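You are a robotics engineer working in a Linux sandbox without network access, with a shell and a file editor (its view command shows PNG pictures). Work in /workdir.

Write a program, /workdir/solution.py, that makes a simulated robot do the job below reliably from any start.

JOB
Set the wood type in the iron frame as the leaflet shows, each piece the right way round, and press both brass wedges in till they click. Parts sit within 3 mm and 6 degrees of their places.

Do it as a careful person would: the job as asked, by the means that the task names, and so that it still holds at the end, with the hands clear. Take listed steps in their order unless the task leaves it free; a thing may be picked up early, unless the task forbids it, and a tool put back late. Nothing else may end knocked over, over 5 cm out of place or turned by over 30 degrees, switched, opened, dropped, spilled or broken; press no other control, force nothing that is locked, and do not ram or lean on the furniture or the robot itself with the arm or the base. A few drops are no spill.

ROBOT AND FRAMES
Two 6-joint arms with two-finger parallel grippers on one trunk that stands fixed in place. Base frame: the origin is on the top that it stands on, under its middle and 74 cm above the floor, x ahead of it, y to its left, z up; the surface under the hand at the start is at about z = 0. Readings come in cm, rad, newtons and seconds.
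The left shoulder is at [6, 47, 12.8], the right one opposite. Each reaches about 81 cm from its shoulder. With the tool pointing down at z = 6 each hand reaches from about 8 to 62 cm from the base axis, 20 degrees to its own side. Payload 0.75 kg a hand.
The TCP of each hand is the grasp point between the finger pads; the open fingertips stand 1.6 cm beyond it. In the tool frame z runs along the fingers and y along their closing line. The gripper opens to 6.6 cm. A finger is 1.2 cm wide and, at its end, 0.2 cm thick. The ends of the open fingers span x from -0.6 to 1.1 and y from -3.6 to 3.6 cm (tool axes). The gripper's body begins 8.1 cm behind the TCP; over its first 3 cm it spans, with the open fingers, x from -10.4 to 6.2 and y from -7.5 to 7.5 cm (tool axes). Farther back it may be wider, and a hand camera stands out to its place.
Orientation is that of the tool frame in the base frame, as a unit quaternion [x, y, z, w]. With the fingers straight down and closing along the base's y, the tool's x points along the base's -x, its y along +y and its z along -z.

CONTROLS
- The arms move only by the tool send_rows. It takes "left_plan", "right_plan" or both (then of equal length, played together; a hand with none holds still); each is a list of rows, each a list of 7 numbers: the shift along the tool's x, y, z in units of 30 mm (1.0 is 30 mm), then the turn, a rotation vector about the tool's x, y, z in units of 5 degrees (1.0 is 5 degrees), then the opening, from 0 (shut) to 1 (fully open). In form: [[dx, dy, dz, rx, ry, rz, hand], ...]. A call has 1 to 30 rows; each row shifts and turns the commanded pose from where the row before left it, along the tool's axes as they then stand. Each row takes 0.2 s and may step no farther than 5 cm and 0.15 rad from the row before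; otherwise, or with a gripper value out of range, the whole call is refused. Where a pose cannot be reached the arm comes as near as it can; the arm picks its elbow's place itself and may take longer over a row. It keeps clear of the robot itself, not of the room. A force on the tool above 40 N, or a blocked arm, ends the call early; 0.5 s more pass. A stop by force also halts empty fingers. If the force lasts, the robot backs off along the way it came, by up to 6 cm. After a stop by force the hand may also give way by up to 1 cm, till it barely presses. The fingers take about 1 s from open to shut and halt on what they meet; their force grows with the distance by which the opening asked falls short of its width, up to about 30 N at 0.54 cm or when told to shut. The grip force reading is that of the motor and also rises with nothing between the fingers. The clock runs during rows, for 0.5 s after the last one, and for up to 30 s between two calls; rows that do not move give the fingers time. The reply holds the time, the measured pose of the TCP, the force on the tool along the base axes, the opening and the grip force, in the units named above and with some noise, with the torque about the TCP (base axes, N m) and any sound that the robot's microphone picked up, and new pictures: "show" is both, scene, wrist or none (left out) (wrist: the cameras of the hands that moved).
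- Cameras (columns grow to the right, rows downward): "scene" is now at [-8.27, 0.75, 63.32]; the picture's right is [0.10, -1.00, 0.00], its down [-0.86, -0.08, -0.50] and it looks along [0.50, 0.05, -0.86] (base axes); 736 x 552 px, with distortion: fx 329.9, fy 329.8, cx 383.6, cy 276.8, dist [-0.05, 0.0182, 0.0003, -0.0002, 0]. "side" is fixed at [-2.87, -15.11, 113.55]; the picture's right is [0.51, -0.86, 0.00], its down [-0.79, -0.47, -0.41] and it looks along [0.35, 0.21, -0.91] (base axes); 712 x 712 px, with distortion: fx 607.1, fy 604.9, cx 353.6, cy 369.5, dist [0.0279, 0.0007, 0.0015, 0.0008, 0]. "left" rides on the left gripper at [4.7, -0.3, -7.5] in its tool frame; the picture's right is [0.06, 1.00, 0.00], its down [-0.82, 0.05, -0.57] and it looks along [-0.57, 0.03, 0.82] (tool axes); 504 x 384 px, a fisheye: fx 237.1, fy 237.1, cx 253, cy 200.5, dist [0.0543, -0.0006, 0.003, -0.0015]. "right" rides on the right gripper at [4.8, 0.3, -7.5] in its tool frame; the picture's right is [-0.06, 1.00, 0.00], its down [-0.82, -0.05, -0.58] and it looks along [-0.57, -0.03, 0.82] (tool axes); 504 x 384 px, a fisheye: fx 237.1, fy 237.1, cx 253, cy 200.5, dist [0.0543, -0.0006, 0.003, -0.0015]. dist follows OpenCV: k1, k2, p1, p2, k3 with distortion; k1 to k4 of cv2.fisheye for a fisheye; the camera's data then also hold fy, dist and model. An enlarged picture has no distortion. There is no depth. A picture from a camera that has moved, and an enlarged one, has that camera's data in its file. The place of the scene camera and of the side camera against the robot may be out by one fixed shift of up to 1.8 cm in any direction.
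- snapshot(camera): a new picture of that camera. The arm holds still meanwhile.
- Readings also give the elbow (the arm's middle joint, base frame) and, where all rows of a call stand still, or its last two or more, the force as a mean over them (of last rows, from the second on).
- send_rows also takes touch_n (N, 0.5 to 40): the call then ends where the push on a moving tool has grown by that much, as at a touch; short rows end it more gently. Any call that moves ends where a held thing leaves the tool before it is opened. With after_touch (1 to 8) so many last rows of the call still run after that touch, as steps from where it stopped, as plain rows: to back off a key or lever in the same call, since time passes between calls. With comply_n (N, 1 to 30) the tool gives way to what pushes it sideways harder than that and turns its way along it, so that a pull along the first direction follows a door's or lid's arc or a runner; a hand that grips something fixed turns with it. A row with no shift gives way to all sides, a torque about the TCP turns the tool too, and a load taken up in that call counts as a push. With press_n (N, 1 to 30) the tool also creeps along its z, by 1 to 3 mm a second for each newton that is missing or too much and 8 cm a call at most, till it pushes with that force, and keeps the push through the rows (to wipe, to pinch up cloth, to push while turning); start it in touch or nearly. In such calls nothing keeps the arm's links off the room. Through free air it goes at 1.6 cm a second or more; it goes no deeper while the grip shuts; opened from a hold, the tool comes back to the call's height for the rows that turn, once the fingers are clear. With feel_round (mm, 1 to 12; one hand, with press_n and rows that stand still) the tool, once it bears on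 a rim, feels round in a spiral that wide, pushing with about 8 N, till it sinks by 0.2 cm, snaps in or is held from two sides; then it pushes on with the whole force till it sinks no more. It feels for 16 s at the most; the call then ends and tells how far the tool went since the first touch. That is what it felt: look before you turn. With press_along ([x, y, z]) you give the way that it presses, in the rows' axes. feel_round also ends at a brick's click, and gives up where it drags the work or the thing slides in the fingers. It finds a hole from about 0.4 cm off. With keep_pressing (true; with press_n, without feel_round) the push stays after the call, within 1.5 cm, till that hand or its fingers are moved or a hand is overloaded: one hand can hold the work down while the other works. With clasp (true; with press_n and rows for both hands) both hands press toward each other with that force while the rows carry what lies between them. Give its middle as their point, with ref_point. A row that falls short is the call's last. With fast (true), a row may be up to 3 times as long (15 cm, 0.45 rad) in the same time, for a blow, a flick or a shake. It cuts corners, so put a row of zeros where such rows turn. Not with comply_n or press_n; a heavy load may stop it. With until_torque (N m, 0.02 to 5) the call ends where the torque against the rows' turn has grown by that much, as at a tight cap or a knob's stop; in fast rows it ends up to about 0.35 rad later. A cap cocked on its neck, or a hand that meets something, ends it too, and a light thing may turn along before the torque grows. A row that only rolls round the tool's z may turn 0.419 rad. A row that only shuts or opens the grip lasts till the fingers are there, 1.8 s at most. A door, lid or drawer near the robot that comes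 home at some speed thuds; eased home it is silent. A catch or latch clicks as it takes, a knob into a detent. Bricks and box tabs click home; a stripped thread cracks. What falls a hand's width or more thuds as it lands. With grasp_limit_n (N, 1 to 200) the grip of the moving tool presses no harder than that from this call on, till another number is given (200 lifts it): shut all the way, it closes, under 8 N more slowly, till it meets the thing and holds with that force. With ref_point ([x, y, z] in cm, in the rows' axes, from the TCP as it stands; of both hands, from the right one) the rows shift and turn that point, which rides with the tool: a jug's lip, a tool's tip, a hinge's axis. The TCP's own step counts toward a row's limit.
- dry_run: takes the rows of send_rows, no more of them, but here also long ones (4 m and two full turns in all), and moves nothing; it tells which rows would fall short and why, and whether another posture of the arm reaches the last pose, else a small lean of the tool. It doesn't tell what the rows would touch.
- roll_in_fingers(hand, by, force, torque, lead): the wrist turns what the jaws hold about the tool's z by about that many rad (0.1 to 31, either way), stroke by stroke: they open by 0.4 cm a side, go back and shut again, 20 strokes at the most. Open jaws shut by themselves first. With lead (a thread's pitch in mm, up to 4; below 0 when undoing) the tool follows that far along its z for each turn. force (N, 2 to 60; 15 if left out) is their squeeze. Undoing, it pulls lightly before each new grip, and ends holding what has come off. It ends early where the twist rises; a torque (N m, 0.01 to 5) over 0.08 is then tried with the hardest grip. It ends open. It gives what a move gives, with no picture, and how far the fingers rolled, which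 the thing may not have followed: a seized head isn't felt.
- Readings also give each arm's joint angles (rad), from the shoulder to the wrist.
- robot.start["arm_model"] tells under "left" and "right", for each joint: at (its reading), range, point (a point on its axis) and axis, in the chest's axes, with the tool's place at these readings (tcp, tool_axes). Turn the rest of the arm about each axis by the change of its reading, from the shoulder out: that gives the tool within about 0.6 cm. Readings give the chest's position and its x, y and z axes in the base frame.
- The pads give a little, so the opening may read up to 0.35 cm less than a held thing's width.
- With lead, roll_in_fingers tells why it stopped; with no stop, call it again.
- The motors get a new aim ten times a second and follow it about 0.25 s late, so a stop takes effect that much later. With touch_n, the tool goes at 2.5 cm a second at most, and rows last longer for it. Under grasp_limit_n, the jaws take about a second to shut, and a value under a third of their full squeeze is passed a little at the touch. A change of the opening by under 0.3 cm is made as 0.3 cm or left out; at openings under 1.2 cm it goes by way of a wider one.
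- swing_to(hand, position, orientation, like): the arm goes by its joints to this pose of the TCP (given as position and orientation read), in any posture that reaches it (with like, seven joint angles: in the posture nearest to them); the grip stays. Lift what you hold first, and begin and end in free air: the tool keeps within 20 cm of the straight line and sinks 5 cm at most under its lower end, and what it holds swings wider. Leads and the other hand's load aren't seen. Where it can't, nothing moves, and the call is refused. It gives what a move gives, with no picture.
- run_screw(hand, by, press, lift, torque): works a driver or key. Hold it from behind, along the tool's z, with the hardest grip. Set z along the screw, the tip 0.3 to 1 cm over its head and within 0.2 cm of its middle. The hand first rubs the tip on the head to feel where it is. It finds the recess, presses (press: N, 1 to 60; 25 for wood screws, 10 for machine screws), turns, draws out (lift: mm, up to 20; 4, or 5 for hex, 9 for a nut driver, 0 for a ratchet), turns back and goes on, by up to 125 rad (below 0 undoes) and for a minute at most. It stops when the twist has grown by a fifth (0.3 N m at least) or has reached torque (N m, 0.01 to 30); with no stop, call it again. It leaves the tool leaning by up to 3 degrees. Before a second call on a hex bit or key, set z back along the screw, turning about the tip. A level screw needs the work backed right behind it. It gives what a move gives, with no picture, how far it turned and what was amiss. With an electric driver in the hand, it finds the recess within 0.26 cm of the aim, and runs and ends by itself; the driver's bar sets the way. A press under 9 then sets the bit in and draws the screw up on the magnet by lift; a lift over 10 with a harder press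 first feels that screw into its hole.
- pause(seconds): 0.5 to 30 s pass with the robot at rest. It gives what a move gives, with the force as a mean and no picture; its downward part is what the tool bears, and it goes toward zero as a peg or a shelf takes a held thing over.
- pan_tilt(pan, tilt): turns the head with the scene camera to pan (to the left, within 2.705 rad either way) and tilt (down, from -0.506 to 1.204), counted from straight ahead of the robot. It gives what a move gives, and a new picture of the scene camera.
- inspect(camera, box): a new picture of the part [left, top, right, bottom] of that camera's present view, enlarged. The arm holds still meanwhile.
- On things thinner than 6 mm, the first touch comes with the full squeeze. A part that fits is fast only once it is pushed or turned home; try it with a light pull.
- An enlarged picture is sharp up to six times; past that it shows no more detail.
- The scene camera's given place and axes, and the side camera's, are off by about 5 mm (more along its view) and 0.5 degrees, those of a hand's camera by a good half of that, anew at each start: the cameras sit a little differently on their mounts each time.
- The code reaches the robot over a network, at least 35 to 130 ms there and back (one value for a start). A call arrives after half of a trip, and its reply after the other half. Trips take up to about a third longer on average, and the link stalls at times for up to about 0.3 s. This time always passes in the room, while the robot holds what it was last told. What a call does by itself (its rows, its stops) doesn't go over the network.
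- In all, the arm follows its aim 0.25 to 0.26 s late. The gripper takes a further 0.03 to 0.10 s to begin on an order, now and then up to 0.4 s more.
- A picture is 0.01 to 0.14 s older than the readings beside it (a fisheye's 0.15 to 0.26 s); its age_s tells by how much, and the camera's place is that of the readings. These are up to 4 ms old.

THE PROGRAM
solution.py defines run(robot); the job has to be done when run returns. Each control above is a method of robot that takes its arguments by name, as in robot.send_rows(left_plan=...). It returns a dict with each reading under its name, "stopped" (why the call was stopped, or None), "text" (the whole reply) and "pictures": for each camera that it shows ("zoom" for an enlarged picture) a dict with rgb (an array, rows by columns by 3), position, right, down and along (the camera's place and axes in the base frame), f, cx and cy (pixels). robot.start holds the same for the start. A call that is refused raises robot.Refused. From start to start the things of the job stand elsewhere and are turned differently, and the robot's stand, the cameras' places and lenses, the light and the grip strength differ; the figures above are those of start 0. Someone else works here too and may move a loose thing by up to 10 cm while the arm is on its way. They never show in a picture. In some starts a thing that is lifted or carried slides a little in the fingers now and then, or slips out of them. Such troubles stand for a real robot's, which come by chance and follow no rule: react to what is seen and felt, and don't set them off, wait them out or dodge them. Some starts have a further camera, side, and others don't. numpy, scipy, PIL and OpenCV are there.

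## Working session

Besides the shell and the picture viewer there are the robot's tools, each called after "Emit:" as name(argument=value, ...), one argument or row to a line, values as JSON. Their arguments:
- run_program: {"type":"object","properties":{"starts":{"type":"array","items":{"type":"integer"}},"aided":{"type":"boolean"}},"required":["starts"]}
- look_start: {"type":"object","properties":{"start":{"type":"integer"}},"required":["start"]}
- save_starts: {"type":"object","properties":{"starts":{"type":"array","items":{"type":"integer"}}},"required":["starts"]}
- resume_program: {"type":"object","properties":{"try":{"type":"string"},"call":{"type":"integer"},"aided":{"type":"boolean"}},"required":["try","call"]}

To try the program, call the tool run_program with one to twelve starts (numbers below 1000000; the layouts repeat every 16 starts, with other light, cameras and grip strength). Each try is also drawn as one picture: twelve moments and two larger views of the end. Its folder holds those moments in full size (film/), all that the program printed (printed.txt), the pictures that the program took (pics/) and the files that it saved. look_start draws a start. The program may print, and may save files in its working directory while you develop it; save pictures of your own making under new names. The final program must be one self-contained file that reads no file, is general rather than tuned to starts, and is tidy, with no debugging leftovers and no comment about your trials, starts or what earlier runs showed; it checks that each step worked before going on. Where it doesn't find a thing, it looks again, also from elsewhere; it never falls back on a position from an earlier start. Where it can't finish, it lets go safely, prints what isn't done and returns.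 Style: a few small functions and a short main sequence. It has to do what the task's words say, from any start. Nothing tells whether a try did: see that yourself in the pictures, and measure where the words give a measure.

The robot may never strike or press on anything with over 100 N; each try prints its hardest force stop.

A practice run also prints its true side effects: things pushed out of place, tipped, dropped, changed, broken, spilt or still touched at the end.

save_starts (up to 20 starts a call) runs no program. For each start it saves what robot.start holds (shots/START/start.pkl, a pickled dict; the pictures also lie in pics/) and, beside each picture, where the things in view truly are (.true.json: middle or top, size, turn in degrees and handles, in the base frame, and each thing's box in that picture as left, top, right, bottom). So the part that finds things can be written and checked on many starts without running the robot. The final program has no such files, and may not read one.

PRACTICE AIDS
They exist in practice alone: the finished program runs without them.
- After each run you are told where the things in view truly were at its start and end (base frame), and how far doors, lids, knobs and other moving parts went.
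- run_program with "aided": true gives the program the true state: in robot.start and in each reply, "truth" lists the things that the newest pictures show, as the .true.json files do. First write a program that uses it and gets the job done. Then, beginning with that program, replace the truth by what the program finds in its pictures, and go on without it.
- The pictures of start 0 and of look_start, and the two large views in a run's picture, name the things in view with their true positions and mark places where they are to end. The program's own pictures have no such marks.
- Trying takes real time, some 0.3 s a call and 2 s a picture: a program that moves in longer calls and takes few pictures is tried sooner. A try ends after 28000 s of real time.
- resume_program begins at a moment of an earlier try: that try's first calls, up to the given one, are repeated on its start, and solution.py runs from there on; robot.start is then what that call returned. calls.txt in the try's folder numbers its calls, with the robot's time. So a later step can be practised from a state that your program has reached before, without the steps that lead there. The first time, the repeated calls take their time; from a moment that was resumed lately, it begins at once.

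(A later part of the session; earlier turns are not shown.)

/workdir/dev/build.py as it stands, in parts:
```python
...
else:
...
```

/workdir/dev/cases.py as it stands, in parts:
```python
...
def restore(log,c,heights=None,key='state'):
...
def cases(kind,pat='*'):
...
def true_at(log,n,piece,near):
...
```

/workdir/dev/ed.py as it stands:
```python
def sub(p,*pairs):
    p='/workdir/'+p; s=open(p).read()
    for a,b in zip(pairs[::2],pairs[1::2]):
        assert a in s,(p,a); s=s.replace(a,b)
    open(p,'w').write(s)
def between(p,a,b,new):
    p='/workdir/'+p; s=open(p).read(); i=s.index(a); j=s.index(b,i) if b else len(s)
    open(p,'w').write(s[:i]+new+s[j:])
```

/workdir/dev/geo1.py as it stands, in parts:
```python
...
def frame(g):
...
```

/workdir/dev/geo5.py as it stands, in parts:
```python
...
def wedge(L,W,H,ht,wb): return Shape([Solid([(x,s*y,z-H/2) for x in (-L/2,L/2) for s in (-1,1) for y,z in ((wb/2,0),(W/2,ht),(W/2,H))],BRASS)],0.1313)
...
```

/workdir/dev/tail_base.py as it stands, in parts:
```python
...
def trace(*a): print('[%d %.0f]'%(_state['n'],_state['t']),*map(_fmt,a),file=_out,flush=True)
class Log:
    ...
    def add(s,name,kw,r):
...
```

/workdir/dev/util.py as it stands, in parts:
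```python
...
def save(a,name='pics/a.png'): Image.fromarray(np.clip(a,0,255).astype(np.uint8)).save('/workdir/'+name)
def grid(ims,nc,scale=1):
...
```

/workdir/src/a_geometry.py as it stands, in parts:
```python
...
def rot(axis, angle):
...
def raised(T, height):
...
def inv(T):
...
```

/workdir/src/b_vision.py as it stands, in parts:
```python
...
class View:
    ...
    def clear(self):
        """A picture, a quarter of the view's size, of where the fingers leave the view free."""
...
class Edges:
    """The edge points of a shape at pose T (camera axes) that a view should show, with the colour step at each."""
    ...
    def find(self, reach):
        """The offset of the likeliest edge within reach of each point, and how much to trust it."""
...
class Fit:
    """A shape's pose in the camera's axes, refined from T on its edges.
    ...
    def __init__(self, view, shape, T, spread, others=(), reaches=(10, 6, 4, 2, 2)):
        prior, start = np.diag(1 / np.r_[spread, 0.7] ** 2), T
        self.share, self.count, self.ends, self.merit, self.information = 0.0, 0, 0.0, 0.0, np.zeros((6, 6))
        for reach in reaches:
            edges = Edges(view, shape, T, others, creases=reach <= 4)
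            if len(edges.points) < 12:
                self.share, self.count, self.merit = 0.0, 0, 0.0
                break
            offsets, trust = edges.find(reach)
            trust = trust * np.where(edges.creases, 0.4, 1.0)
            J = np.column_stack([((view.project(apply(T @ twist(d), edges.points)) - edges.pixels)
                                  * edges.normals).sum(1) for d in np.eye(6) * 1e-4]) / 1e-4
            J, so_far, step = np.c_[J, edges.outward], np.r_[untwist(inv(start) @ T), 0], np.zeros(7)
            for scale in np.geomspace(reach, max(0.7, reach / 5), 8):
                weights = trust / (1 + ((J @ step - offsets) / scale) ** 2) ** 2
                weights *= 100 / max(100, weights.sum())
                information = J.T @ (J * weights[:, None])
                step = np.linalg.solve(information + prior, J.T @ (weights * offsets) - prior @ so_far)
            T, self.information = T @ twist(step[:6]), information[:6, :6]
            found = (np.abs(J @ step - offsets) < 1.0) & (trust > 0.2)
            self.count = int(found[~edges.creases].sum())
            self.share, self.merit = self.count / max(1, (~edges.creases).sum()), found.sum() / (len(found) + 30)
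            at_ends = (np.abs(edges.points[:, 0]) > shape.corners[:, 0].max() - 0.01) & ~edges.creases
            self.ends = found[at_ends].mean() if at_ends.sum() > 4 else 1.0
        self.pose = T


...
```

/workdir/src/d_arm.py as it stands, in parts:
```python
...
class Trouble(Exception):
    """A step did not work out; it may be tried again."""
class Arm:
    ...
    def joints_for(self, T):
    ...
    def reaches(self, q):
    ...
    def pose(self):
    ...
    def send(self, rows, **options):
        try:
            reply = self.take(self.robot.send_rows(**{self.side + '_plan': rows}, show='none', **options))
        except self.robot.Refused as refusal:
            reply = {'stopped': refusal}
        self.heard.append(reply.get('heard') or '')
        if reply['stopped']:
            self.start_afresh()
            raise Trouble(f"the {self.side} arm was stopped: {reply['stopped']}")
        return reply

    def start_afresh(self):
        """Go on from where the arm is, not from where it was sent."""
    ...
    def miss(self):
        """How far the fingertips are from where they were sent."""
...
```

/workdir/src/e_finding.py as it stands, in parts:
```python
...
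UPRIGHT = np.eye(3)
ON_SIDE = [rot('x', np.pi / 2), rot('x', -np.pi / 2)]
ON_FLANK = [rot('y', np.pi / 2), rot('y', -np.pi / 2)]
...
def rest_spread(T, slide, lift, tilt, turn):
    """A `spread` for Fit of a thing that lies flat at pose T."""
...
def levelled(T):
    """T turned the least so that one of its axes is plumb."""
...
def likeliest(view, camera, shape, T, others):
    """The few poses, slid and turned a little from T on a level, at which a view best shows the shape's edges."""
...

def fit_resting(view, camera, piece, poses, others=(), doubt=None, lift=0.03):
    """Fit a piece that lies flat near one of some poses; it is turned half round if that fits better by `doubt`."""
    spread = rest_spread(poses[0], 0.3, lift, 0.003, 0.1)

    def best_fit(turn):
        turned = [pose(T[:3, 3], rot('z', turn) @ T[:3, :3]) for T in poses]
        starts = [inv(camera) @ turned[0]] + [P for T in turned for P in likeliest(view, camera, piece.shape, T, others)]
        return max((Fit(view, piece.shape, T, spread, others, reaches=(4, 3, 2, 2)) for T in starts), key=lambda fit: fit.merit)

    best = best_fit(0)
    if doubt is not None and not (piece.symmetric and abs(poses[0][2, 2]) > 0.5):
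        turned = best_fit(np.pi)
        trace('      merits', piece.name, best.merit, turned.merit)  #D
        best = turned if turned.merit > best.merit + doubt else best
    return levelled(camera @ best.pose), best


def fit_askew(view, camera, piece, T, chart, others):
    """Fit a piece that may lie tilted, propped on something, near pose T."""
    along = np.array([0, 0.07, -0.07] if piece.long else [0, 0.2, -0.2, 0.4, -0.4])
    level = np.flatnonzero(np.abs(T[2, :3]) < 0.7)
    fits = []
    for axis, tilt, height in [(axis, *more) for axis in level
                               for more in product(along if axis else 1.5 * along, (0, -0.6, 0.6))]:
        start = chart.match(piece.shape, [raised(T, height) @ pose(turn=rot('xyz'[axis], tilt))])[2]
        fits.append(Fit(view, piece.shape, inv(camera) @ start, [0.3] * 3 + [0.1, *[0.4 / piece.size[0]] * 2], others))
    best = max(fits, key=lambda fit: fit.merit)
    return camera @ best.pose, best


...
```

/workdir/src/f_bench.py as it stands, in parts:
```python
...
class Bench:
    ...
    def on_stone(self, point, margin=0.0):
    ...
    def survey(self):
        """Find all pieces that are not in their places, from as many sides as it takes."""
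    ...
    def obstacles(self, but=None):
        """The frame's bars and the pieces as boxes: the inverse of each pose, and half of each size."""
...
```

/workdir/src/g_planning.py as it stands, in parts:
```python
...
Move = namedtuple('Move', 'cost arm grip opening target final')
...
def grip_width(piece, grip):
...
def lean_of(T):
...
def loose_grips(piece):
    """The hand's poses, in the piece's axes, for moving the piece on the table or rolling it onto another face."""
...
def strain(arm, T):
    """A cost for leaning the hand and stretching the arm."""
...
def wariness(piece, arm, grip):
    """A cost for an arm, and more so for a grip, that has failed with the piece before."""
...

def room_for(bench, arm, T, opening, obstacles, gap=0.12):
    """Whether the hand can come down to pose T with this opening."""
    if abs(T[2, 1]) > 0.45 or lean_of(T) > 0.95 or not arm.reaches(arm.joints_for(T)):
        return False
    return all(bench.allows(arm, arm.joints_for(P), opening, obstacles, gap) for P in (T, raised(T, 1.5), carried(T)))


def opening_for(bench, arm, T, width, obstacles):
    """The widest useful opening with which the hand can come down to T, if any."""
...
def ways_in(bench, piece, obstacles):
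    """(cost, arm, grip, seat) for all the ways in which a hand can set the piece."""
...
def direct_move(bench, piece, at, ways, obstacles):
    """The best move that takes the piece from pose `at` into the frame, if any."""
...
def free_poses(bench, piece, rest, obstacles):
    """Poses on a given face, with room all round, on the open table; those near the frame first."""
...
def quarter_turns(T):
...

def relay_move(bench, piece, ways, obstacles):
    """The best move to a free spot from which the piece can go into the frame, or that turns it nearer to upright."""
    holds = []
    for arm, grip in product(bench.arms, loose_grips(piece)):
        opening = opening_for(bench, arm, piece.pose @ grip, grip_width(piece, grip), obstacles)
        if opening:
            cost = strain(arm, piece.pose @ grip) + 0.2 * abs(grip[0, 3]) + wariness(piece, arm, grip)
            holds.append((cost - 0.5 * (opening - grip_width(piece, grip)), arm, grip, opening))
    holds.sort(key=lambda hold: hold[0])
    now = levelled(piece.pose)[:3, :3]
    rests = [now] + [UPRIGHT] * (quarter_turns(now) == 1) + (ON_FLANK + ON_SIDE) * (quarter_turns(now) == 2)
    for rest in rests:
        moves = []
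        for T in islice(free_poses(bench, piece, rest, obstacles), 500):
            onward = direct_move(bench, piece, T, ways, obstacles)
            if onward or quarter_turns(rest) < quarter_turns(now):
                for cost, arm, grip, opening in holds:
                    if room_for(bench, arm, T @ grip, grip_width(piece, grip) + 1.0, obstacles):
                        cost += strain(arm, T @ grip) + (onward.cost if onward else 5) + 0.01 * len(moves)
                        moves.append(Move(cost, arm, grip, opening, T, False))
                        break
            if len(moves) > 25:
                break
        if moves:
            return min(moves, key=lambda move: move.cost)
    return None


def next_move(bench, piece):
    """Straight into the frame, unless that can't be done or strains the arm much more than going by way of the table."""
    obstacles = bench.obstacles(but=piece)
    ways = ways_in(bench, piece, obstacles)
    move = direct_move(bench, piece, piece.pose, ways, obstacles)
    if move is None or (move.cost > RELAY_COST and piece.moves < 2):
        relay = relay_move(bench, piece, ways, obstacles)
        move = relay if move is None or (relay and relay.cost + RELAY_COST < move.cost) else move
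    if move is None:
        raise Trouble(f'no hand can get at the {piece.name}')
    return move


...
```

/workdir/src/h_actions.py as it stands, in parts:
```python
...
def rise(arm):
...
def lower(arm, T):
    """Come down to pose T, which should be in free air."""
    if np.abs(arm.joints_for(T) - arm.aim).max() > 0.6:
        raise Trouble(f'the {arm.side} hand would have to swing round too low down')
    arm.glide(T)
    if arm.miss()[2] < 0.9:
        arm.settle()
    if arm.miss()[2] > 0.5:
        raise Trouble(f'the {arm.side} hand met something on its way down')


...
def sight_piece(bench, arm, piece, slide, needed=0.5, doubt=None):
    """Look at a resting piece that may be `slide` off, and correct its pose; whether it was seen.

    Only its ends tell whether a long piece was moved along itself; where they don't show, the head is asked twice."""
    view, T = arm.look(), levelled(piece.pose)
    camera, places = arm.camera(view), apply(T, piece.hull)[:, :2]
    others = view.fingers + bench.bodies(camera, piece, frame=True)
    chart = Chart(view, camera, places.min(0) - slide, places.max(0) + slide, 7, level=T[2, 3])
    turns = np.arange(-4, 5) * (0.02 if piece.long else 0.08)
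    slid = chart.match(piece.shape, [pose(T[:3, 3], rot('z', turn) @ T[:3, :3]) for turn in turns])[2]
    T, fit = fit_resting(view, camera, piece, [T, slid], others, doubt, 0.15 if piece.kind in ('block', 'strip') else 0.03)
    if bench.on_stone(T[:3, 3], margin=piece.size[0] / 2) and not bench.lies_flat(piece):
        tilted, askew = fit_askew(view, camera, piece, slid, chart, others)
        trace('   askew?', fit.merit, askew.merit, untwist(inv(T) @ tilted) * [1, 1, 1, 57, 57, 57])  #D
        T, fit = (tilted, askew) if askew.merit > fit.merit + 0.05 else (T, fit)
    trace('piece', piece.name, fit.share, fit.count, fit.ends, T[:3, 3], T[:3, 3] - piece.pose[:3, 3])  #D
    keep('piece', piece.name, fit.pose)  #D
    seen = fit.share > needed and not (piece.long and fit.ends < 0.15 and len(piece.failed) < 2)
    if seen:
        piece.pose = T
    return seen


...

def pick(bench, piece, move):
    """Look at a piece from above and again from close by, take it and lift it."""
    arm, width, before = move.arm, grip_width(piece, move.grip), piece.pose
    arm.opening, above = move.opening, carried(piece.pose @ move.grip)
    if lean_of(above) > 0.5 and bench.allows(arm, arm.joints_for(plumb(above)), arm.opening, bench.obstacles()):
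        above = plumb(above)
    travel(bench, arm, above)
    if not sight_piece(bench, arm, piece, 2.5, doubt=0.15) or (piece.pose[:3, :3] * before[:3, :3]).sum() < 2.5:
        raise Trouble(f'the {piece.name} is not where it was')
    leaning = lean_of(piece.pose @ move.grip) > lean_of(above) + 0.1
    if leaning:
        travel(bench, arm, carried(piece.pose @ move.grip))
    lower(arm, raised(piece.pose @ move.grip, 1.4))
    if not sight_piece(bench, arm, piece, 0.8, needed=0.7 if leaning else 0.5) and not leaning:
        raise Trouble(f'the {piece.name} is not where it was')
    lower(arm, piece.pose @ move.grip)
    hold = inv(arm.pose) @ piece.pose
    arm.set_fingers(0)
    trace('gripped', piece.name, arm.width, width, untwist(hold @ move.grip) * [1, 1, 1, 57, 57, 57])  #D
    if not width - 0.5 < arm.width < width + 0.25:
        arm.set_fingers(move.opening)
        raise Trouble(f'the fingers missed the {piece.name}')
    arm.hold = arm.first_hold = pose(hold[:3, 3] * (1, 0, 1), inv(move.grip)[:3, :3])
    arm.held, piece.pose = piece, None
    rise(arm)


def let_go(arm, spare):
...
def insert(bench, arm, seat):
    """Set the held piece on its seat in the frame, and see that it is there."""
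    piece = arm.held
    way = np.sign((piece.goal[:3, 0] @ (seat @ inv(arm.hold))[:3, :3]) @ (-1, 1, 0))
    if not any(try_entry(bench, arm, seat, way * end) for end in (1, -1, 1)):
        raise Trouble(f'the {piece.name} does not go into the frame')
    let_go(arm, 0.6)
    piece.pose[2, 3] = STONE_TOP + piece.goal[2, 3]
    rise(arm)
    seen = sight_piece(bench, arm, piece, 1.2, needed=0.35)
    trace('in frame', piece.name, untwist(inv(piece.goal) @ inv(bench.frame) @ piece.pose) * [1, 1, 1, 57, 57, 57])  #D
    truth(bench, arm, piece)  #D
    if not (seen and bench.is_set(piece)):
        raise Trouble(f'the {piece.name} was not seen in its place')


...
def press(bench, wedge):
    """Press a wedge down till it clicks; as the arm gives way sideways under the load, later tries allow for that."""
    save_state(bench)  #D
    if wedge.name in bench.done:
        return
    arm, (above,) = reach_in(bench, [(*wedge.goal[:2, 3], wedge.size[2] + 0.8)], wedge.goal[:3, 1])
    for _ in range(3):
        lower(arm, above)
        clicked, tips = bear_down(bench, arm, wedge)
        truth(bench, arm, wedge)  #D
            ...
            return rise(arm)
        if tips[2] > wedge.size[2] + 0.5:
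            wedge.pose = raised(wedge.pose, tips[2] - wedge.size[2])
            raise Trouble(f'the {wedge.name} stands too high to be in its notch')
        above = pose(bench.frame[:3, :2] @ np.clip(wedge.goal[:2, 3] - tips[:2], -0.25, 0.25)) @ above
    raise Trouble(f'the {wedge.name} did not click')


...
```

```bash
cd /workdir/dev && export OMP_NUM_THREADS=1 && python - <<'E'
from ed import *
between('src/e_finding.py','def fit_resting(','def fit_askew','''def lookalikes(piece, T):
    """The other poses in which a piece would rest with much the same outline as at T."""
    if piece.kind == 'wedge':
        turns = [T[:3, :3] @ rot('x', quarter * np.pi / 2) for quarter in (1, 2, 3)]
    else:
        turns = [] if piece.symmetric and abs(T[2, 2]) > 0.5 else [rot('z', np.pi) @ T[:3, :3]]
    return [raised(pose(T[:3, 3], turn), (np.abs(turn[2]) - np.abs(T[2, :3])) @ piece.size / 2) for turn in turns]


def fit_resting(view, camera, piece, poses, others=(), doubt=None, lift=0.03):
    """Fit a piece that lies flat near one of some poses; a lookalike is taken if it fits better by `doubt`."""
    def best_fit(near):
        starts = [inv(camera) @ near[0]] + [P for T in near for P in likeliest(view, camera, piece.shape, T, others)]
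        spread = rest_spread(near[0], 0.3, lift, 0.003, 0.1)
        return max((Fit(view, piece.shape, T, spread, others, reaches=(4, 3, 2, 2)) for T in starts), key=lambda fit: fit.merit)

    best = best_fit(poses)
    if doubt is not None:
        rivals = [best_fit(near) for near in zip(*(lookalikes(piece, T) for T in poses))]
        trace('      merits', piece.name, best.merit, *[fit.merit for fit in rivals])  #D
        best = max([best] + rivals, key=lambda fit: fit.merit + doubt * (fit is best))
    return levelled(camera @ best.pose), best


''')
sub('src/d_arm.py','''        if reply['stopped']:
            self.start_afresh()
            raise Trouble(f"the {self.side} arm was stopped: {reply['stopped']}")
''','''        if reply['stopped'] or 'out of reach' in reply['text']:
            self.start_afresh()
            raise Trouble(f"the {self.side} arm was stopped: {reply['stopped'] or 'out of reach'}")
''')
E
cat > t_wedge.py <<'E'
from cases import *
M=[]
def tr(*a):
    if 'merits' in a[0] and 'wedge' in a[1]: M.append(a[1:])
lib.trace=tr
def rest(T): return 'up' if T[2,2]>.7 else 'down' if T[2,2]<-.7 else 'end' if abs(T[2,0])>.7 else 'side'
for run,log,c in cases('sight_piece',sys.argv[1]):
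    if 'wedge' not in c['piece'] or c['slide']!=2.5: continue
    b=restore(log,c); p=b.by[c['piece']]; M.clear(); before=p.pose
    r=sight_piece(b,b.arm[c['arm']],p,c['slide'],**c['kw']); t=true_at(log,c['n'],p,p.pose[:3,3])
    print(run,c['n'],p.name,rest(before),'->',rest(p.pose),r,t and (t['tilt'],t['centre'][2]),np.array(M[0][1:]),'lean %d'%np.degrees(lean_of(b.arm[c['arm']].pose)),flush=True)
E
python t_wedge.py '016*,017*,019*'
```

```text
016_start5 458 long wedge side -> side True (90, 0.9) [0.64 0.34 0.31 0.54] lean 0
016_start5 500 short wedge side -> side True (90, 0.9) [0.62 0.44 0.39 0.51] lean 0
016_start6 475 long wedge side -> side True (90, 0.9) [0.6  0.34 0.52 0.38] lean 0
016_start6 495 long wedge side -> side True (90, 0.9) [0.66 0.38 0.49 0.51] lean 0
016_start6 515 long wedge side -> side True (90, 0.9) [0.54 0.35 0.44 0.54] lean 0
016_start6 565 short wedge side -> side True (90, 0.9) [0.66 0.37 0.44 0.57] lean 0
016_start7 429 long wedge side -> side True (90, 0.9) [0.58 0.34 0.5  0.53] lean 0
016_start7 481 short wedge side -> side True (90, 0.9) [0.67 0.35 0.35 0.49] lean 0
016_start8 468 long wedge side -> side True (90, 0.9) [0.7  0.38 0.37 0.51] lean 0
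016_start8 516 short wedge side -> side True (90, 0.9) [0.63 0.47 0.53 0.47] lean 0
017_start11 511 long wedge side -> side True (90, 0.9) [0.71 0.4  0.48 0.52] lean 0
017_start11 530 long wedge side -> side True (90, 0.9) [0.68 0.38 0.47 0.5 ] lean 0
017_start11 570 short wedge side -> side True (90, 0.9) [0.65 0.36 0.46 0.53] lean 0
017_start12 451 long wedge side -> side True (90, 0.9) [0.5  0.29 0.46 0.56] lean 0
017_start12 471 long wedge side -> side True (90, 0.9) [0.68 0.35 0.42 0.55] lean 0
017_start12 520 short wedge side -> side True (90, 0.9) [0.71 0.35 0.52 0.44] lean 0
017_start12 542 short wedge side -> side True (90, 0.9) [0.63 0.43 0.48 0.54] lean 0
017_start13 419 long wedge side -> side True (90, 0.9) [0.65 0.38 0.46 0.53] lean 0
017_start13 433 long wedge side -> side True (90, 0.9) [0.67 0.35 0.39 0.53] lean 0
017_start13 476 short wedge side -> side True (90, 0.9) [0.62 0.42 0.48 0.46] lean 0
017_start15 453 long wedge side -> side True (90, 0.9) [0.65 0.42 0.49 0.46] lean 0
017_start15 478 long wedge side -> side True (90, 0.9) [0.62 0.45 0.45 0.5 ] lean 0
017_start15 528 short wedge side -> side True (90, 0.9) [0.61 0.3  0.53 0.46] lean 0
017_start17 464 long wedge side -> side True (90, 0.9) [0.7  0.38 0.47 0.52] lean 0
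017_start17 516 short wedge side -> side True (90, 0.9) [0.67 0.42 0.35 0.51] lean 0
019_start10 122 short wedge side -> side True (90, 0.9) [0.63 0.36 0.41 0.42] lean 0
019_start10 612 long wedge up -> up True (90, 0.9) [0.53 0.47 0.31 0.51] lean 19
019_start10 832 long wedge side -> down True (138, 3.9) [0.18 0.33 0.37 0.4 ] lean 0
```

```bash
cd /workdir/dev && export OMP_NUM_THREADS=1 && grep -h "held.*wedge" ../runs/01[6-9]_*/trace.txt | awk '{print $6}' | sort -n | tr '\n' ' '; cat > t_wedge2.py <<'E'
from cases import *
lib.trace=lambda *a:None
fr=lib.fit_resting; ims=[]
def g(view,camera,piece,poses,others=(),doubt=None,lift=0.03):
    for near in [poses]+list(zip(*(lookalikes(piece,T) for T in poses))):
        T,fit=fr(view,camera,piece,list(near),others,None,lift)
        e=Edges(view,piece.shape,fit.pose,others,creases=True); o,t=e.find(2); f=(np.abs(o)<1)&(t>0.2)
        s=5; img=cv2.resize(view.rgb,None,fx=s,fy=s,interpolation=cv2.INTER_CUBIC)
        for p,ok in zip(e.pixels,f): cv2.circle(img,tuple((((p+.5)*s-.5)*16).astype(int)),24,(0,255,0) if ok else (255,0,0),-1,cv2.LINE_AA,4)
        c=(e.pixels.mean(0)*s).astype(int); img=img[max(0,c[1]-130):c[1]+130,c[0]-200:c[0]+200].copy()
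        cv2.putText(img,'%.1f m%.2f s%.2f'%(T[2,2],fit.merit,fit.share),(5,20),0,0.6,(255,255,255),2); ims.append(cv2.resize(img,(400,260)))
    return fr(view,camera,piece,poses,others,doubt,lift)
lib.fit_resting=g
for run,log,c in cases('sight_piece','019_start10,017_start12'):
    if c['n'] in (612,451) and 'wedge' in c['piece']:
        b=restore(log,c); p=b.by[c['piece']]; sight_piece(b,b.arm[c['arm']],p,c['slide'],**c['kw'])
save(grid(ims,4))
E
python t_wedge2.py
```

```text
0.56 0.57 0.57 0.57 0.58 0.60 0.64 0.64 0.66 0.66 0.66 0.68 0.68 0.69 0.69 0.70 0.70 0.71 0.71 0.72 0.73 0.75 0.75 0.75 0.76 0.76 0.76 0.76 0.76 0.76 0.77 0.77 0.78 0.78 0.78 0.80 0.80 0.80 0.81 0.81 0.82 0.84 0.85 0.85 0.86 0.88 
```

View /workdir/pics/a.png

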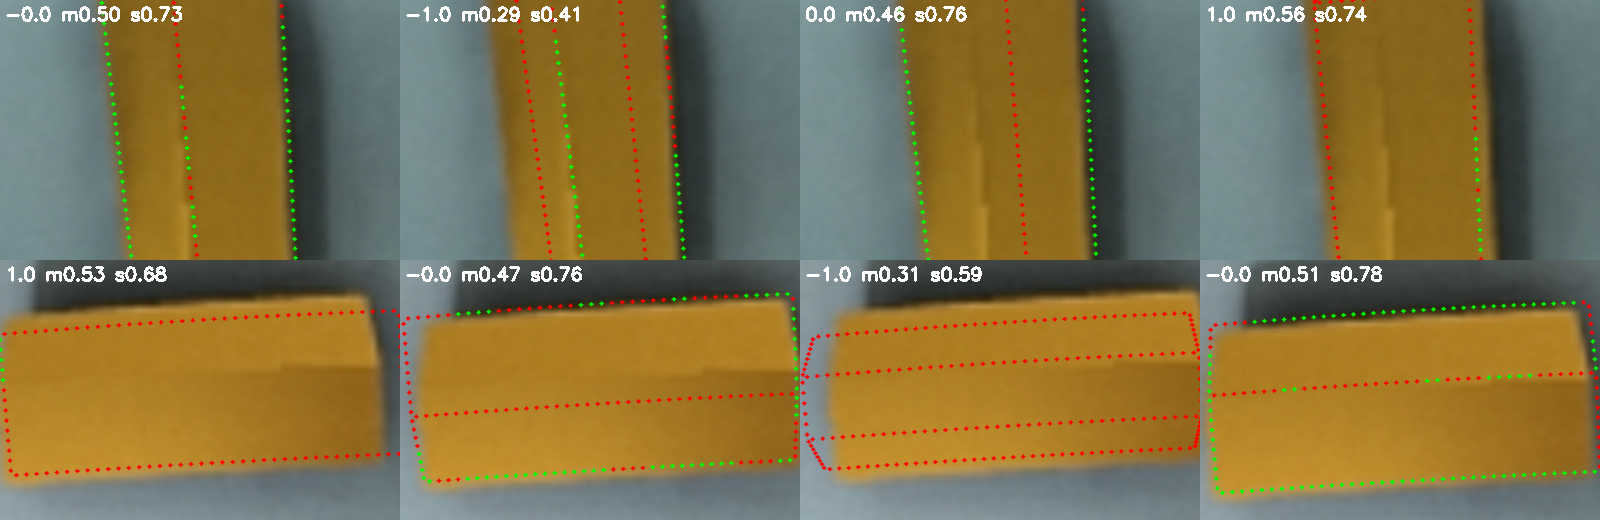

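```bash
cd /workdir/dev && export OMP_NUM_THREADS=1 && python - <<'E'
from ed import *
sub('src/b_vision.py','''            at_ends = (''','''            self.swell = step[6]  #D
            at_ends = (''')
E
cat > t_wedge3.py <<'E'
from cases import *
lib.trace=lambda *a:None
fr=lib.fit_resting; cur={}
def rest(T): return 'up' if T[2,2]>.7 else 'down' if T[2,2]<-.7 else 'end' if abs(T[2,0])>.7 else 'side'
def g(view,camera,piece,poses,others=(),doubt=None,lift=0.03):
    if piece.kind=='wedge' and not cur['b'].on_stone(poses[0][:3,3]):
        R=[]
        for near in [poses]+list(zip(*(lookalikes(piece,T) for T in poses))):
            T,fit=fr(view,camera,piece,list(near),others,None,cur['lift']); R.append((rest(T),fit.merit,fit.share,getattr(fit,'swell',9)))
        R.sort(key=lambda r:(['side','up','down','end'].index(r[0]),-r[1]))
        t=true_at(cur['log'],cur['n'],piece,T[:3,3])
        print(cur['run'],cur['n'],piece.name[:5],t and t['tilt'],'f%d'%view.focal[0],' | '.join('%s %.2f %.2f %+.1f'%r for r in R),flush=True)
    return fr(view,camera,piece,poses,others,None,lift)
lib.fit_resting=g
if sys.argv[1]=='hand':
  for run,log,c in cases('sight_piece',sys.argv[2]):
    if 'wedge' in c['piece'] and c['slide']==2.5:
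        b=restore(log,c); p=b.by[c['piece']]; cur.update(b=b,run=run,n=c['n'],log=log,lift=0.2); sight_piece(b,b.arm[c['arm']],p,c['slide'],**c['kw'])
else:
  done=set()
  for run,log,c in cases('survey',sys.argv[2]):
    if (run,c['n']>140) in done: continue
    done.add((run,c['n']>140))
    b=restore(log,c,c['heights']); cur.update(b=b,run=run,n=c['n'],log=log,lift=0.03)
    try: b.survey()
    except AssertionError as e: print('diverged',run)
E
python t_wedge3.py hand '016_start[57],017_start1[25],019*'; python t_wedge3.py head '019*'
```

```text
016_start5 458 long  90 f237 side 0.64 0.72 -0.4 | side 0.32 0.49 -1.1 | up 0.56 0.87 +0.0 | down 0.35 0.70 +0.7
016_start5 500 short 90 f237 side 0.61 0.79 -0.7 | side 0.40 0.71 -1.1 | up 0.51 0.70 +0.9 | down 0.45 0.70 -1.0
016_start7 429 long  90 f237 side 0.57 0.70 -0.2 | side 0.50 0.69 +0.4 | up 0.57 0.89 +0.2 | down 0.34 0.68 +0.9
016_start7 481 short 90 f237 side 0.67 0.80 -0.3 | side 0.35 0.61 -0.7 | up 0.50 0.78 -0.1 | down 0.35 0.53 -0.2
017_start12 451 long  90 f237 side 0.59 0.71 -0.6 | side 0.46 0.76 +0.0 | up 0.55 0.73 +1.2 | down 0.32 0.45 +0.5
017_start12 471 long  90 f237 side 0.68 0.66 -0.5 | side 0.42 0.47 -0.2 | up 0.56 0.86 +0.0 | down 0.35 0.70 +0.8
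017_start12 520 short 90 f237 side 0.71 0.83 -0.8 | side 0.53 0.90 -0.2 | up 0.44 0.69 -0.5 | down 0.35 0.67 -0.4
017_start12 542 short 90 f237 side 0.66 0.91 -0.4 | side 0.50 0.91 -0.9 | up 0.53 0.69 +1.2 | down 0.43 0.63 -1.1
017_start15 453 long  90 f237 side 0.69 0.78 -0.6 | side 0.49 0.73 -0.6 | up 0.47 0.62 +1.4 | down 0.44 0.46 -0.5
017_start15 478 long  90 f237 side 0.63 0.89 -0.5 | side 0.46 0.84 -1.2 | up 0.51 0.75 +1.0 | down 0.47 0.69 -1.2
017_start15 528 short 90 f237 side 0.64 0.86 -0.4 | side 0.52 0.69 +0.5 | up 0.46 0.72 -0.3 | down 0.29 0.54 +0.5
019_start10 122 short 90 f237 side 0.66 0.72 -0.2 | side 0.43 0.74 +0.1 | up 0.44 0.69 -0.5 | down 0.37 0.64 +0.3
019_start10 612 long  90 f237 side 0.54 0.81 +0.7 | side 0.49 0.79 +1.0 | up 0.54 0.69 +1.1 | down 0.29 0.43 -0.4
019_start10 7 long  90 f1715 side 0.80 0.84 -0.1 | side 0.48 0.81 -0.3 | up 0.41 0.68 +0.9 | down 0.43 0.76 +0.9
019_start10 7 short 90 f1734 side 0.74 0.90 -0.2 | side 0.38 0.65 +0.0 | up 0.39 0.65 +0.8 | down 0.36 0.68 +0.9
019_start10 147 long  90 f1728 side 0.79 0.82 -0.1 | side 0.49 0.81 -0.3 | up 0.43 0.70 +0.9 | down 0.44 0.78 +0.9
019_start10 147 short 180 f1725 side 0.28 0.47 -0.2 | side 0.20 0.36 -0.7 | up 0.36 0.62 -0.3 | down 0.65 0.92 -0.2
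019_start14 7 short 90 f1630 side 0.77 0.93 -0.5 | side 0.34 0.63 -0.6 | up 0.26 0.38 +1.1 | down 0.22 0.32 +0.6
019_start14 7 long  90 f1628 side 0.84 0.97 -0.7 | side 0.40 0.64 -0.8 | up 0.32 0.43 -0.4 | down 0.32 0.42 +0.8
019_start14 179 long  90 f1640 side 0.84 0.97 -0.7 | side 0.37 0.61 -0.8 | up 0.31 0.43 -0.4 | down 0.33 0.43 +0.8
019_start14 179 short 90 f1619 side 0.78 0.95 -0.5 | side 0.32 0.60 -0.6 | up 0.26 0.39 +1.0 | down 0.22 0.32 +0.3
019_start9 7 long  90 f1913 side 0.68 0.70 -0.8 | side 0.31 0.61 +1.0 | up 0.53 0.73 -0.5 | down 0.32 0.64 -0.8
019_start9 7 short 90 f1877 side 0.58 0.79 -0.7 | side 0.43 0.74 -0.8 | up 0.46 0.55 -1.0 | down 0.32 0.52 -0.9
019_start9 147 long  90 f1913 side 0.68 0.69 -0.7 | side 0.31 0.61 +1.0 | up 0.51 0.72 -0.4 | down 0.32 0.64 -0.8
019_start9 147 short 90 f1877 side 0.57 0.78 -0.7 | side 0.42 0.73 -0.8 | up 0.43 0.54 -1.0 | down 0.31 0.51 -0.7
```

```bash
cd /workdir/dev && export OMP_NUM_THREADS=1 && sed -i '/self.swell = step/d' ../src/b_vision.py && cat > t_plan.py <<'E'
from cases import *
lib.trace=lambda *a:None
for run,log,c in cases('next_move','019_start9'):
    if 'heart' not in c['piece']: continue
    b=restore(log,c,c['heights']); p=b.by[c['piece']]; print(p.pose, b.mat)
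    ob=b.obstacles(but=p); n=0
    for arm,grip in product(b.arms,loose_grips(p)):
        o=opening_for(b,arm,p.pose@grip,grip_width(p,grip),ob)
        if o:
            T=p.pose@grip; print(arm.side,'close',grip[:3,1].round(),'approach(piece)',grip[:3,2],'lean %d'%np.degrees(lean_of(T)),'upright lean %d'%np.degrees(lean_of(grip)),o)
    ways=ways_in(b,p,ob); print(len(ways),[(round(w[0],1),w[1].side) for w in ways])
    print(relay_move(b,p,ways,ob))
    break
E
python t_plan.py
```

```text
[[-1.    0.    0.   33.57]
 [ 0.    0.    1.   39.97]
 [ 0.    1.   -0.    2.1 ]
 [ 0.    0.    0.    1.  ]] (array([ -6., -84.]), array([75.67, 52.33]))
left close [1. 0. 0.] approach(piece) [ 0.   -0.62  0.79] lean 51 upright lean 142 3.8200000000000003
left close [1. 0. 0.] approach(piece) [ 0.   -0.79  0.62] lean 37 upright lean 128 3.8200000000000003
left close [1. 0. 0.] approach(piece) [ 0.   -0.95  0.33] lean 18 upright lean 109 3.8200000000000003
left close [1. 0. 0.] approach(piece) [ 0. -1.  0.] lean 0 upright lean 90 3.8200000000000003
left close [1. 0. 0.] approach(piece) [ 0.   -0.95 -0.33] lean 19 upright lean 71 3.8200000000000003
left close [-1. -0. -0.] approach(piece) [ 0.   -0.79  0.62] lean 37 upright lean 128 3.8200000000000003
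left close [-1. -0. -0.] approach(piece) [ 0.   -0.95  0.33] lean 18 upright lean 109 3.8200000000000003
left close [-1. -0. -0.] approach(piece) [ 0. -1.  0.] lean 0 upright lean 90 3.8200000000000003
left close [-1. -0. -0.] approach(piece) [ 0.   -0.95 -0.33] lean 19 upright lean 71 3.8200000000000003
left close [0. 0. 1.] approach(piece) [-0.33 -0.95  0.  ] lean 18 upright lean 90 3.9
left close [0. 0. 1.] approach(piece) [-0. -1.  0.] lean 0 upright lean 90 3.9
left close [0. 0. 1.] approach(piece) [ 0.33 -0.95  0.  ] lean 19 upright lean 90 3.9
left close [0. 0. 1.] approach(piece) [ 0.62 -0.79  0.  ] lean 38 upright lean 90 3.9
left close [-0. -0. -1.] approach(piece) [-0.33 -0.95  0.  ] lean 18 upright lean 90 3.9
14 [(np.float64(0.0), 'right'), (np.float64(0.0), 'right'), (np.float64(0.4), 'right'), (np.float64(0.4), 'right'), (np.float64(0.4), 'right'), (np.float64(0.4), 'right'), (np.float64(0.8), 'right'), (np.float64(0.8), 'right'), (np.float64(0.8), 'right'), (np.float64(0.8), 'right'), (np.float64(1.2), 'right'), (np.float64(1.2), 'right'), (np.float64(1.2), 'right'), (np.float64(1.2), 'right')]
None
```

```bash
cd /workdir/dev && export OMP_NUM_THREADS=1 && cat > t_lean.py <<'E'
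from cases import *
last={}
def tr(*a):
    if a[0]=='piece': last['s']=a[2]; last['n']=a[3]
lib.trace=tr; out=[]
for run,log,c in cases('sight_piece','016*,017*,019*'):
    if c['slide']==0.8 and c['kw'].get('needed')==0.7:
        b=restore(log,c); p=b.by[c['piece']]; sight_piece(b,b.arm[c['arm']],p,c['slide'],**c['kw']); out.append((round(last['s'],2),last['n'],run,c['n'],p.name))
for o in sorted(out)[:12]: print(o)
print(len(out))
E
python t_lean.py
```

```text
(np.float64(0.0), 0, '019_start14', 491, 'A block')
(np.float64(0.54), 129, '019_start14', 382, 'N block')
(np.float64(0.56), 66, '019_start10', 128, 'short wedge')
(np.float64(0.6), 74, '017_start11', 534, 'long wedge')
(np.float64(0.66), 218, '019_start9', 393, 'N block')
(np.float64(0.66), 353, '016_start7', 80, 'diamond strip')
(np.float64(0.69), 178, '019_start14', 435, 'N block')
(np.float64(0.7), 211, '017_start15', 372, 'T block')
(np.float64(0.72), 72, '017_start11', 576, 'short wedge')
(np.float64(0.73), 91, '016_start7', 434, 'long wedge')
(np.float64(0.76), 76, '016_start6', 569, 'short wedge')
(np.float64(0.76), 94, '017_start12', 477, 'long wedge')
43
```

```bash
cd /workdir/dev && export OMP_NUM_THREADS=1 && python - <<'E'
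from ed import *
sub('src/h_actions.py',
'''    """Look at a resting piece that may be `slide` off, and correct its pose; whether it was seen.

    Only its ends tell whether a long piece was moved along itself; where they don't show, the head is asked twice."""
''','''    """Fit a resting piece that may be `slide` off; its pose is corrected if the fit has the share that is `needed`."""
''',
'''    seen = fit.share > needed and not (piece.long and fit.ends < 0.15 and len(piece.failed) < 2)
    if seen:
        piece.pose = T
    return seen
''','''    if fit.share > needed:
        piece.pose = T
    return fit


def check_there(piece, fit, needed):
    """Only its ends tell if a long piece was moved along itself; where they don't show, the head is asked twice."""
    if fit.share <= needed or (piece.long and fit.ends < 0.15 and len(piece.failed) < 2):
        raise Trouble(f'the {piece.name} is not where it was')
''',
'''    """Look at a piece from above and again from close by, take it and lift it."""
''','''    """Look at a piece from above and again from close by, take it and lift it; false if it lies another way round."""
''',
'''    if not sight_piece(bench, arm, piece, 2.5, doubt=0.15) or (piece.pose[:3, :3] * before[:3, :3]).sum() < 2.5:
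        raise Trouble(f'the {piece.name} is not where it was')
''','''    check_there(piece, sight_piece(bench, arm, piece, 2.5, doubt=0.15), 0.5)
    if (piece.pose[:3, :3] * before[:3, :3]).sum() < 2.5:
        return False
''',
'''    if not sight_piece(bench, arm, piece, 0.8, needed=0.7 if leaning else 0.5) and not leaning:
        raise Trouble(f'the {piece.name} is not where it was')
''','''    check_there(piece, sight_piece(bench, arm, piece, 0.8, needed=0.7 if leaning else 0.5), 0.35 if leaning else 0.5)
''',
'''    arm.held, piece.pose = piece, None
    rise(arm)
''','''    arm.held, piece.pose = piece, None
    rise(arm)
    return True
''',
'''    seen = sight_piece(bench, arm, piece, 1.2, needed=0.35)
''','''    seen = sight_piece(bench, arm, piece, 1.2, needed=0.35).share > 0.35
''',
'''            pick(bench, piece, move)
            piece.moves += 1
            (insert if move.final else put_down)(bench, move.arm, move.target)
''','''            taken = pick(bench, piece, move)
            piece.moves += 1
            if taken:
                (insert if move.final else put_down)(bench, move.arm, move.target)
''',
'''    if arm.miss()[2] > 0.5:
        raise Trouble(f'the {arm.side} hand met''','''    if arm.miss()[2] > 0.5:
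        arm.start_afresh()
        raise Trouble(f'the {arm.side} hand met''',
'''        if tips[2] > wedge.size[2] + 0.5:
            wedge.pose = raised(wedge.pose, tips[2] - wedge.size[2])
            raise Trouble(f'the {wedge.name} stands too high to be in its notch')
        above = pose(bench.frame[:3, :2] @ np.clip(wedge.goal[:2, 3] - tips[:2], -0.25, 0.25)) @ above
    raise''','''        if tips[2] > wedge.size[2] + 0.5:
            break
        above = pose(bench.frame[:3, :2] @ np.clip(wedge.goal[:2, 3] - tips[:2], -0.25, 0.25)) @ above
    rise(arm)
    wedge.pose = None
    raise''')
sub('src/g_planning.py','''def room_for(bench, arm, T, opening, obstacles, gap=0.12):
    """Whether the hand can come down to pose T with this opening."""
    if abs(T[2, 1]) > 0.45 or lean_of(T) > 0.95 or not arm.reaches(arm.joints_for(T)):
''','''def points_down(T):
    return abs(T[2, 1]) < 0.45 and lean_of(T) < 0.95


def room_for(bench, arm, T, opening, obstacles, gap=0.12):
    """Whether the hand can come down to pose T with this opening."""
    if not (points_down(T) and arm.reaches(arm.joints_for(T))):
''')
between('src/g_planning.py','def relay_move(','def next_move','''def holds_on(bench, piece, at, grips, obstacles):
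    """(cost, arm, grip, opening) for those grips with which a hand can take the piece at pose `at`."""
    for arm, grip in product(bench.arms, grips):
        opening = opening_for(bench, arm, at @ grip, grip_width(piece, grip), obstacles)
        if opening:
            cost = strain(arm, at @ grip) + 0.2 * abs(grip[0, 3]) + wariness(piece, arm, grip)
            yield cost - 0.5 * (opening - grip_width(piece, grip)), arm, grip, opening


def relay_move(bench, piece, ways, obstacles):
    """The best move to a free spot from which the piece can go into the frame.

    Failing that, one that turns it nearer to upright, or else one that brings it to where it can be so turned."""
    holds = sorted(holds_on(bench, piece, piece.pose, loose_grips(piece), obstacles), key=lambda hold: hold[0])
    now = levelled(piece.pose)[:3, :3]
    better = ([], [UPRIGHT], ON_FLANK + ON_SIDE)[quarter_turns(now)]
    righting = [grip for grip in loose_grips(piece) if any(points_down(pose(turn=rest) @ grip) for rest in better)]
    for rest, grips in [(rest, []) for rest in [now] + better] + [(now, righting)]:
        moves = []
        for T in islice(free_poses(bench, piece, rest, obstacles), 800):
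            onward = direct_move(bench, piece, T, ways, obstacles)
            if onward or rest is not now or any(holds_on(bench, piece, T, grips, obstacles)):
                for cost, arm, grip, opening in holds:
                    if room_for(bench, arm, T @ grip, grip_width(piece, grip) + 1.0, obstacles):
                        cost += strain(arm, T @ grip) + (onward.cost if onward else 5) + 0.01 * len(moves)
                        moves.append(Move(cost, arm, grip, opening, T, False))
                        break
            if len(moves) > 25:
                break
        if moves:
            return min(moves, key=lambda move: move.cost)
    return None


''')
E
cat > t_plan.py <<'E'
from cases import *
import time
lib.trace=lambda *a:None
for run,log,c in cases('next_move','019_start9'):
    if 'heart' not in c['piece']: continue
    b=restore(log,c,c['heights']); p=b.by[c['piece']]
    for k in range(5):
        t=time.time(); m=next_move(b,p); print(m.arm.side,m.final,m.target[:3,3],m.target[2,:3],'%.1f s'%(time.time()-t)); p.pose=m.target; p.moves+=1
        if m.final: break
    break
E
python t_plan.py
```

```text
left False [19.  -8.   2.1] [-0.  1.  0.] 4.4 s
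left False [ 14.   -16.     1.15] [0. 0. 1.] 1.5 s
right True [ 8.72 -0.62  1.4 ] [0. 0. 1.] 0.0 s
```

```bash
cd /workdir && python dev/build.py && cat > dev/judge.py <<'E'
"""Summarise runs: troubles and what was printed."""
import sys,glob,re
for run in sorted(sum((glob.glob('/workdir/runs/'+a+'*') for a in sys.argv[1:]),[])):
    print(run.split('/')[-1],'|',' | '.join(l.strip().replace('Looking again, because ','') for l in open(run+'/printed.txt') if l.strip())[:400])
E
```

```text
built 1837 lines
```

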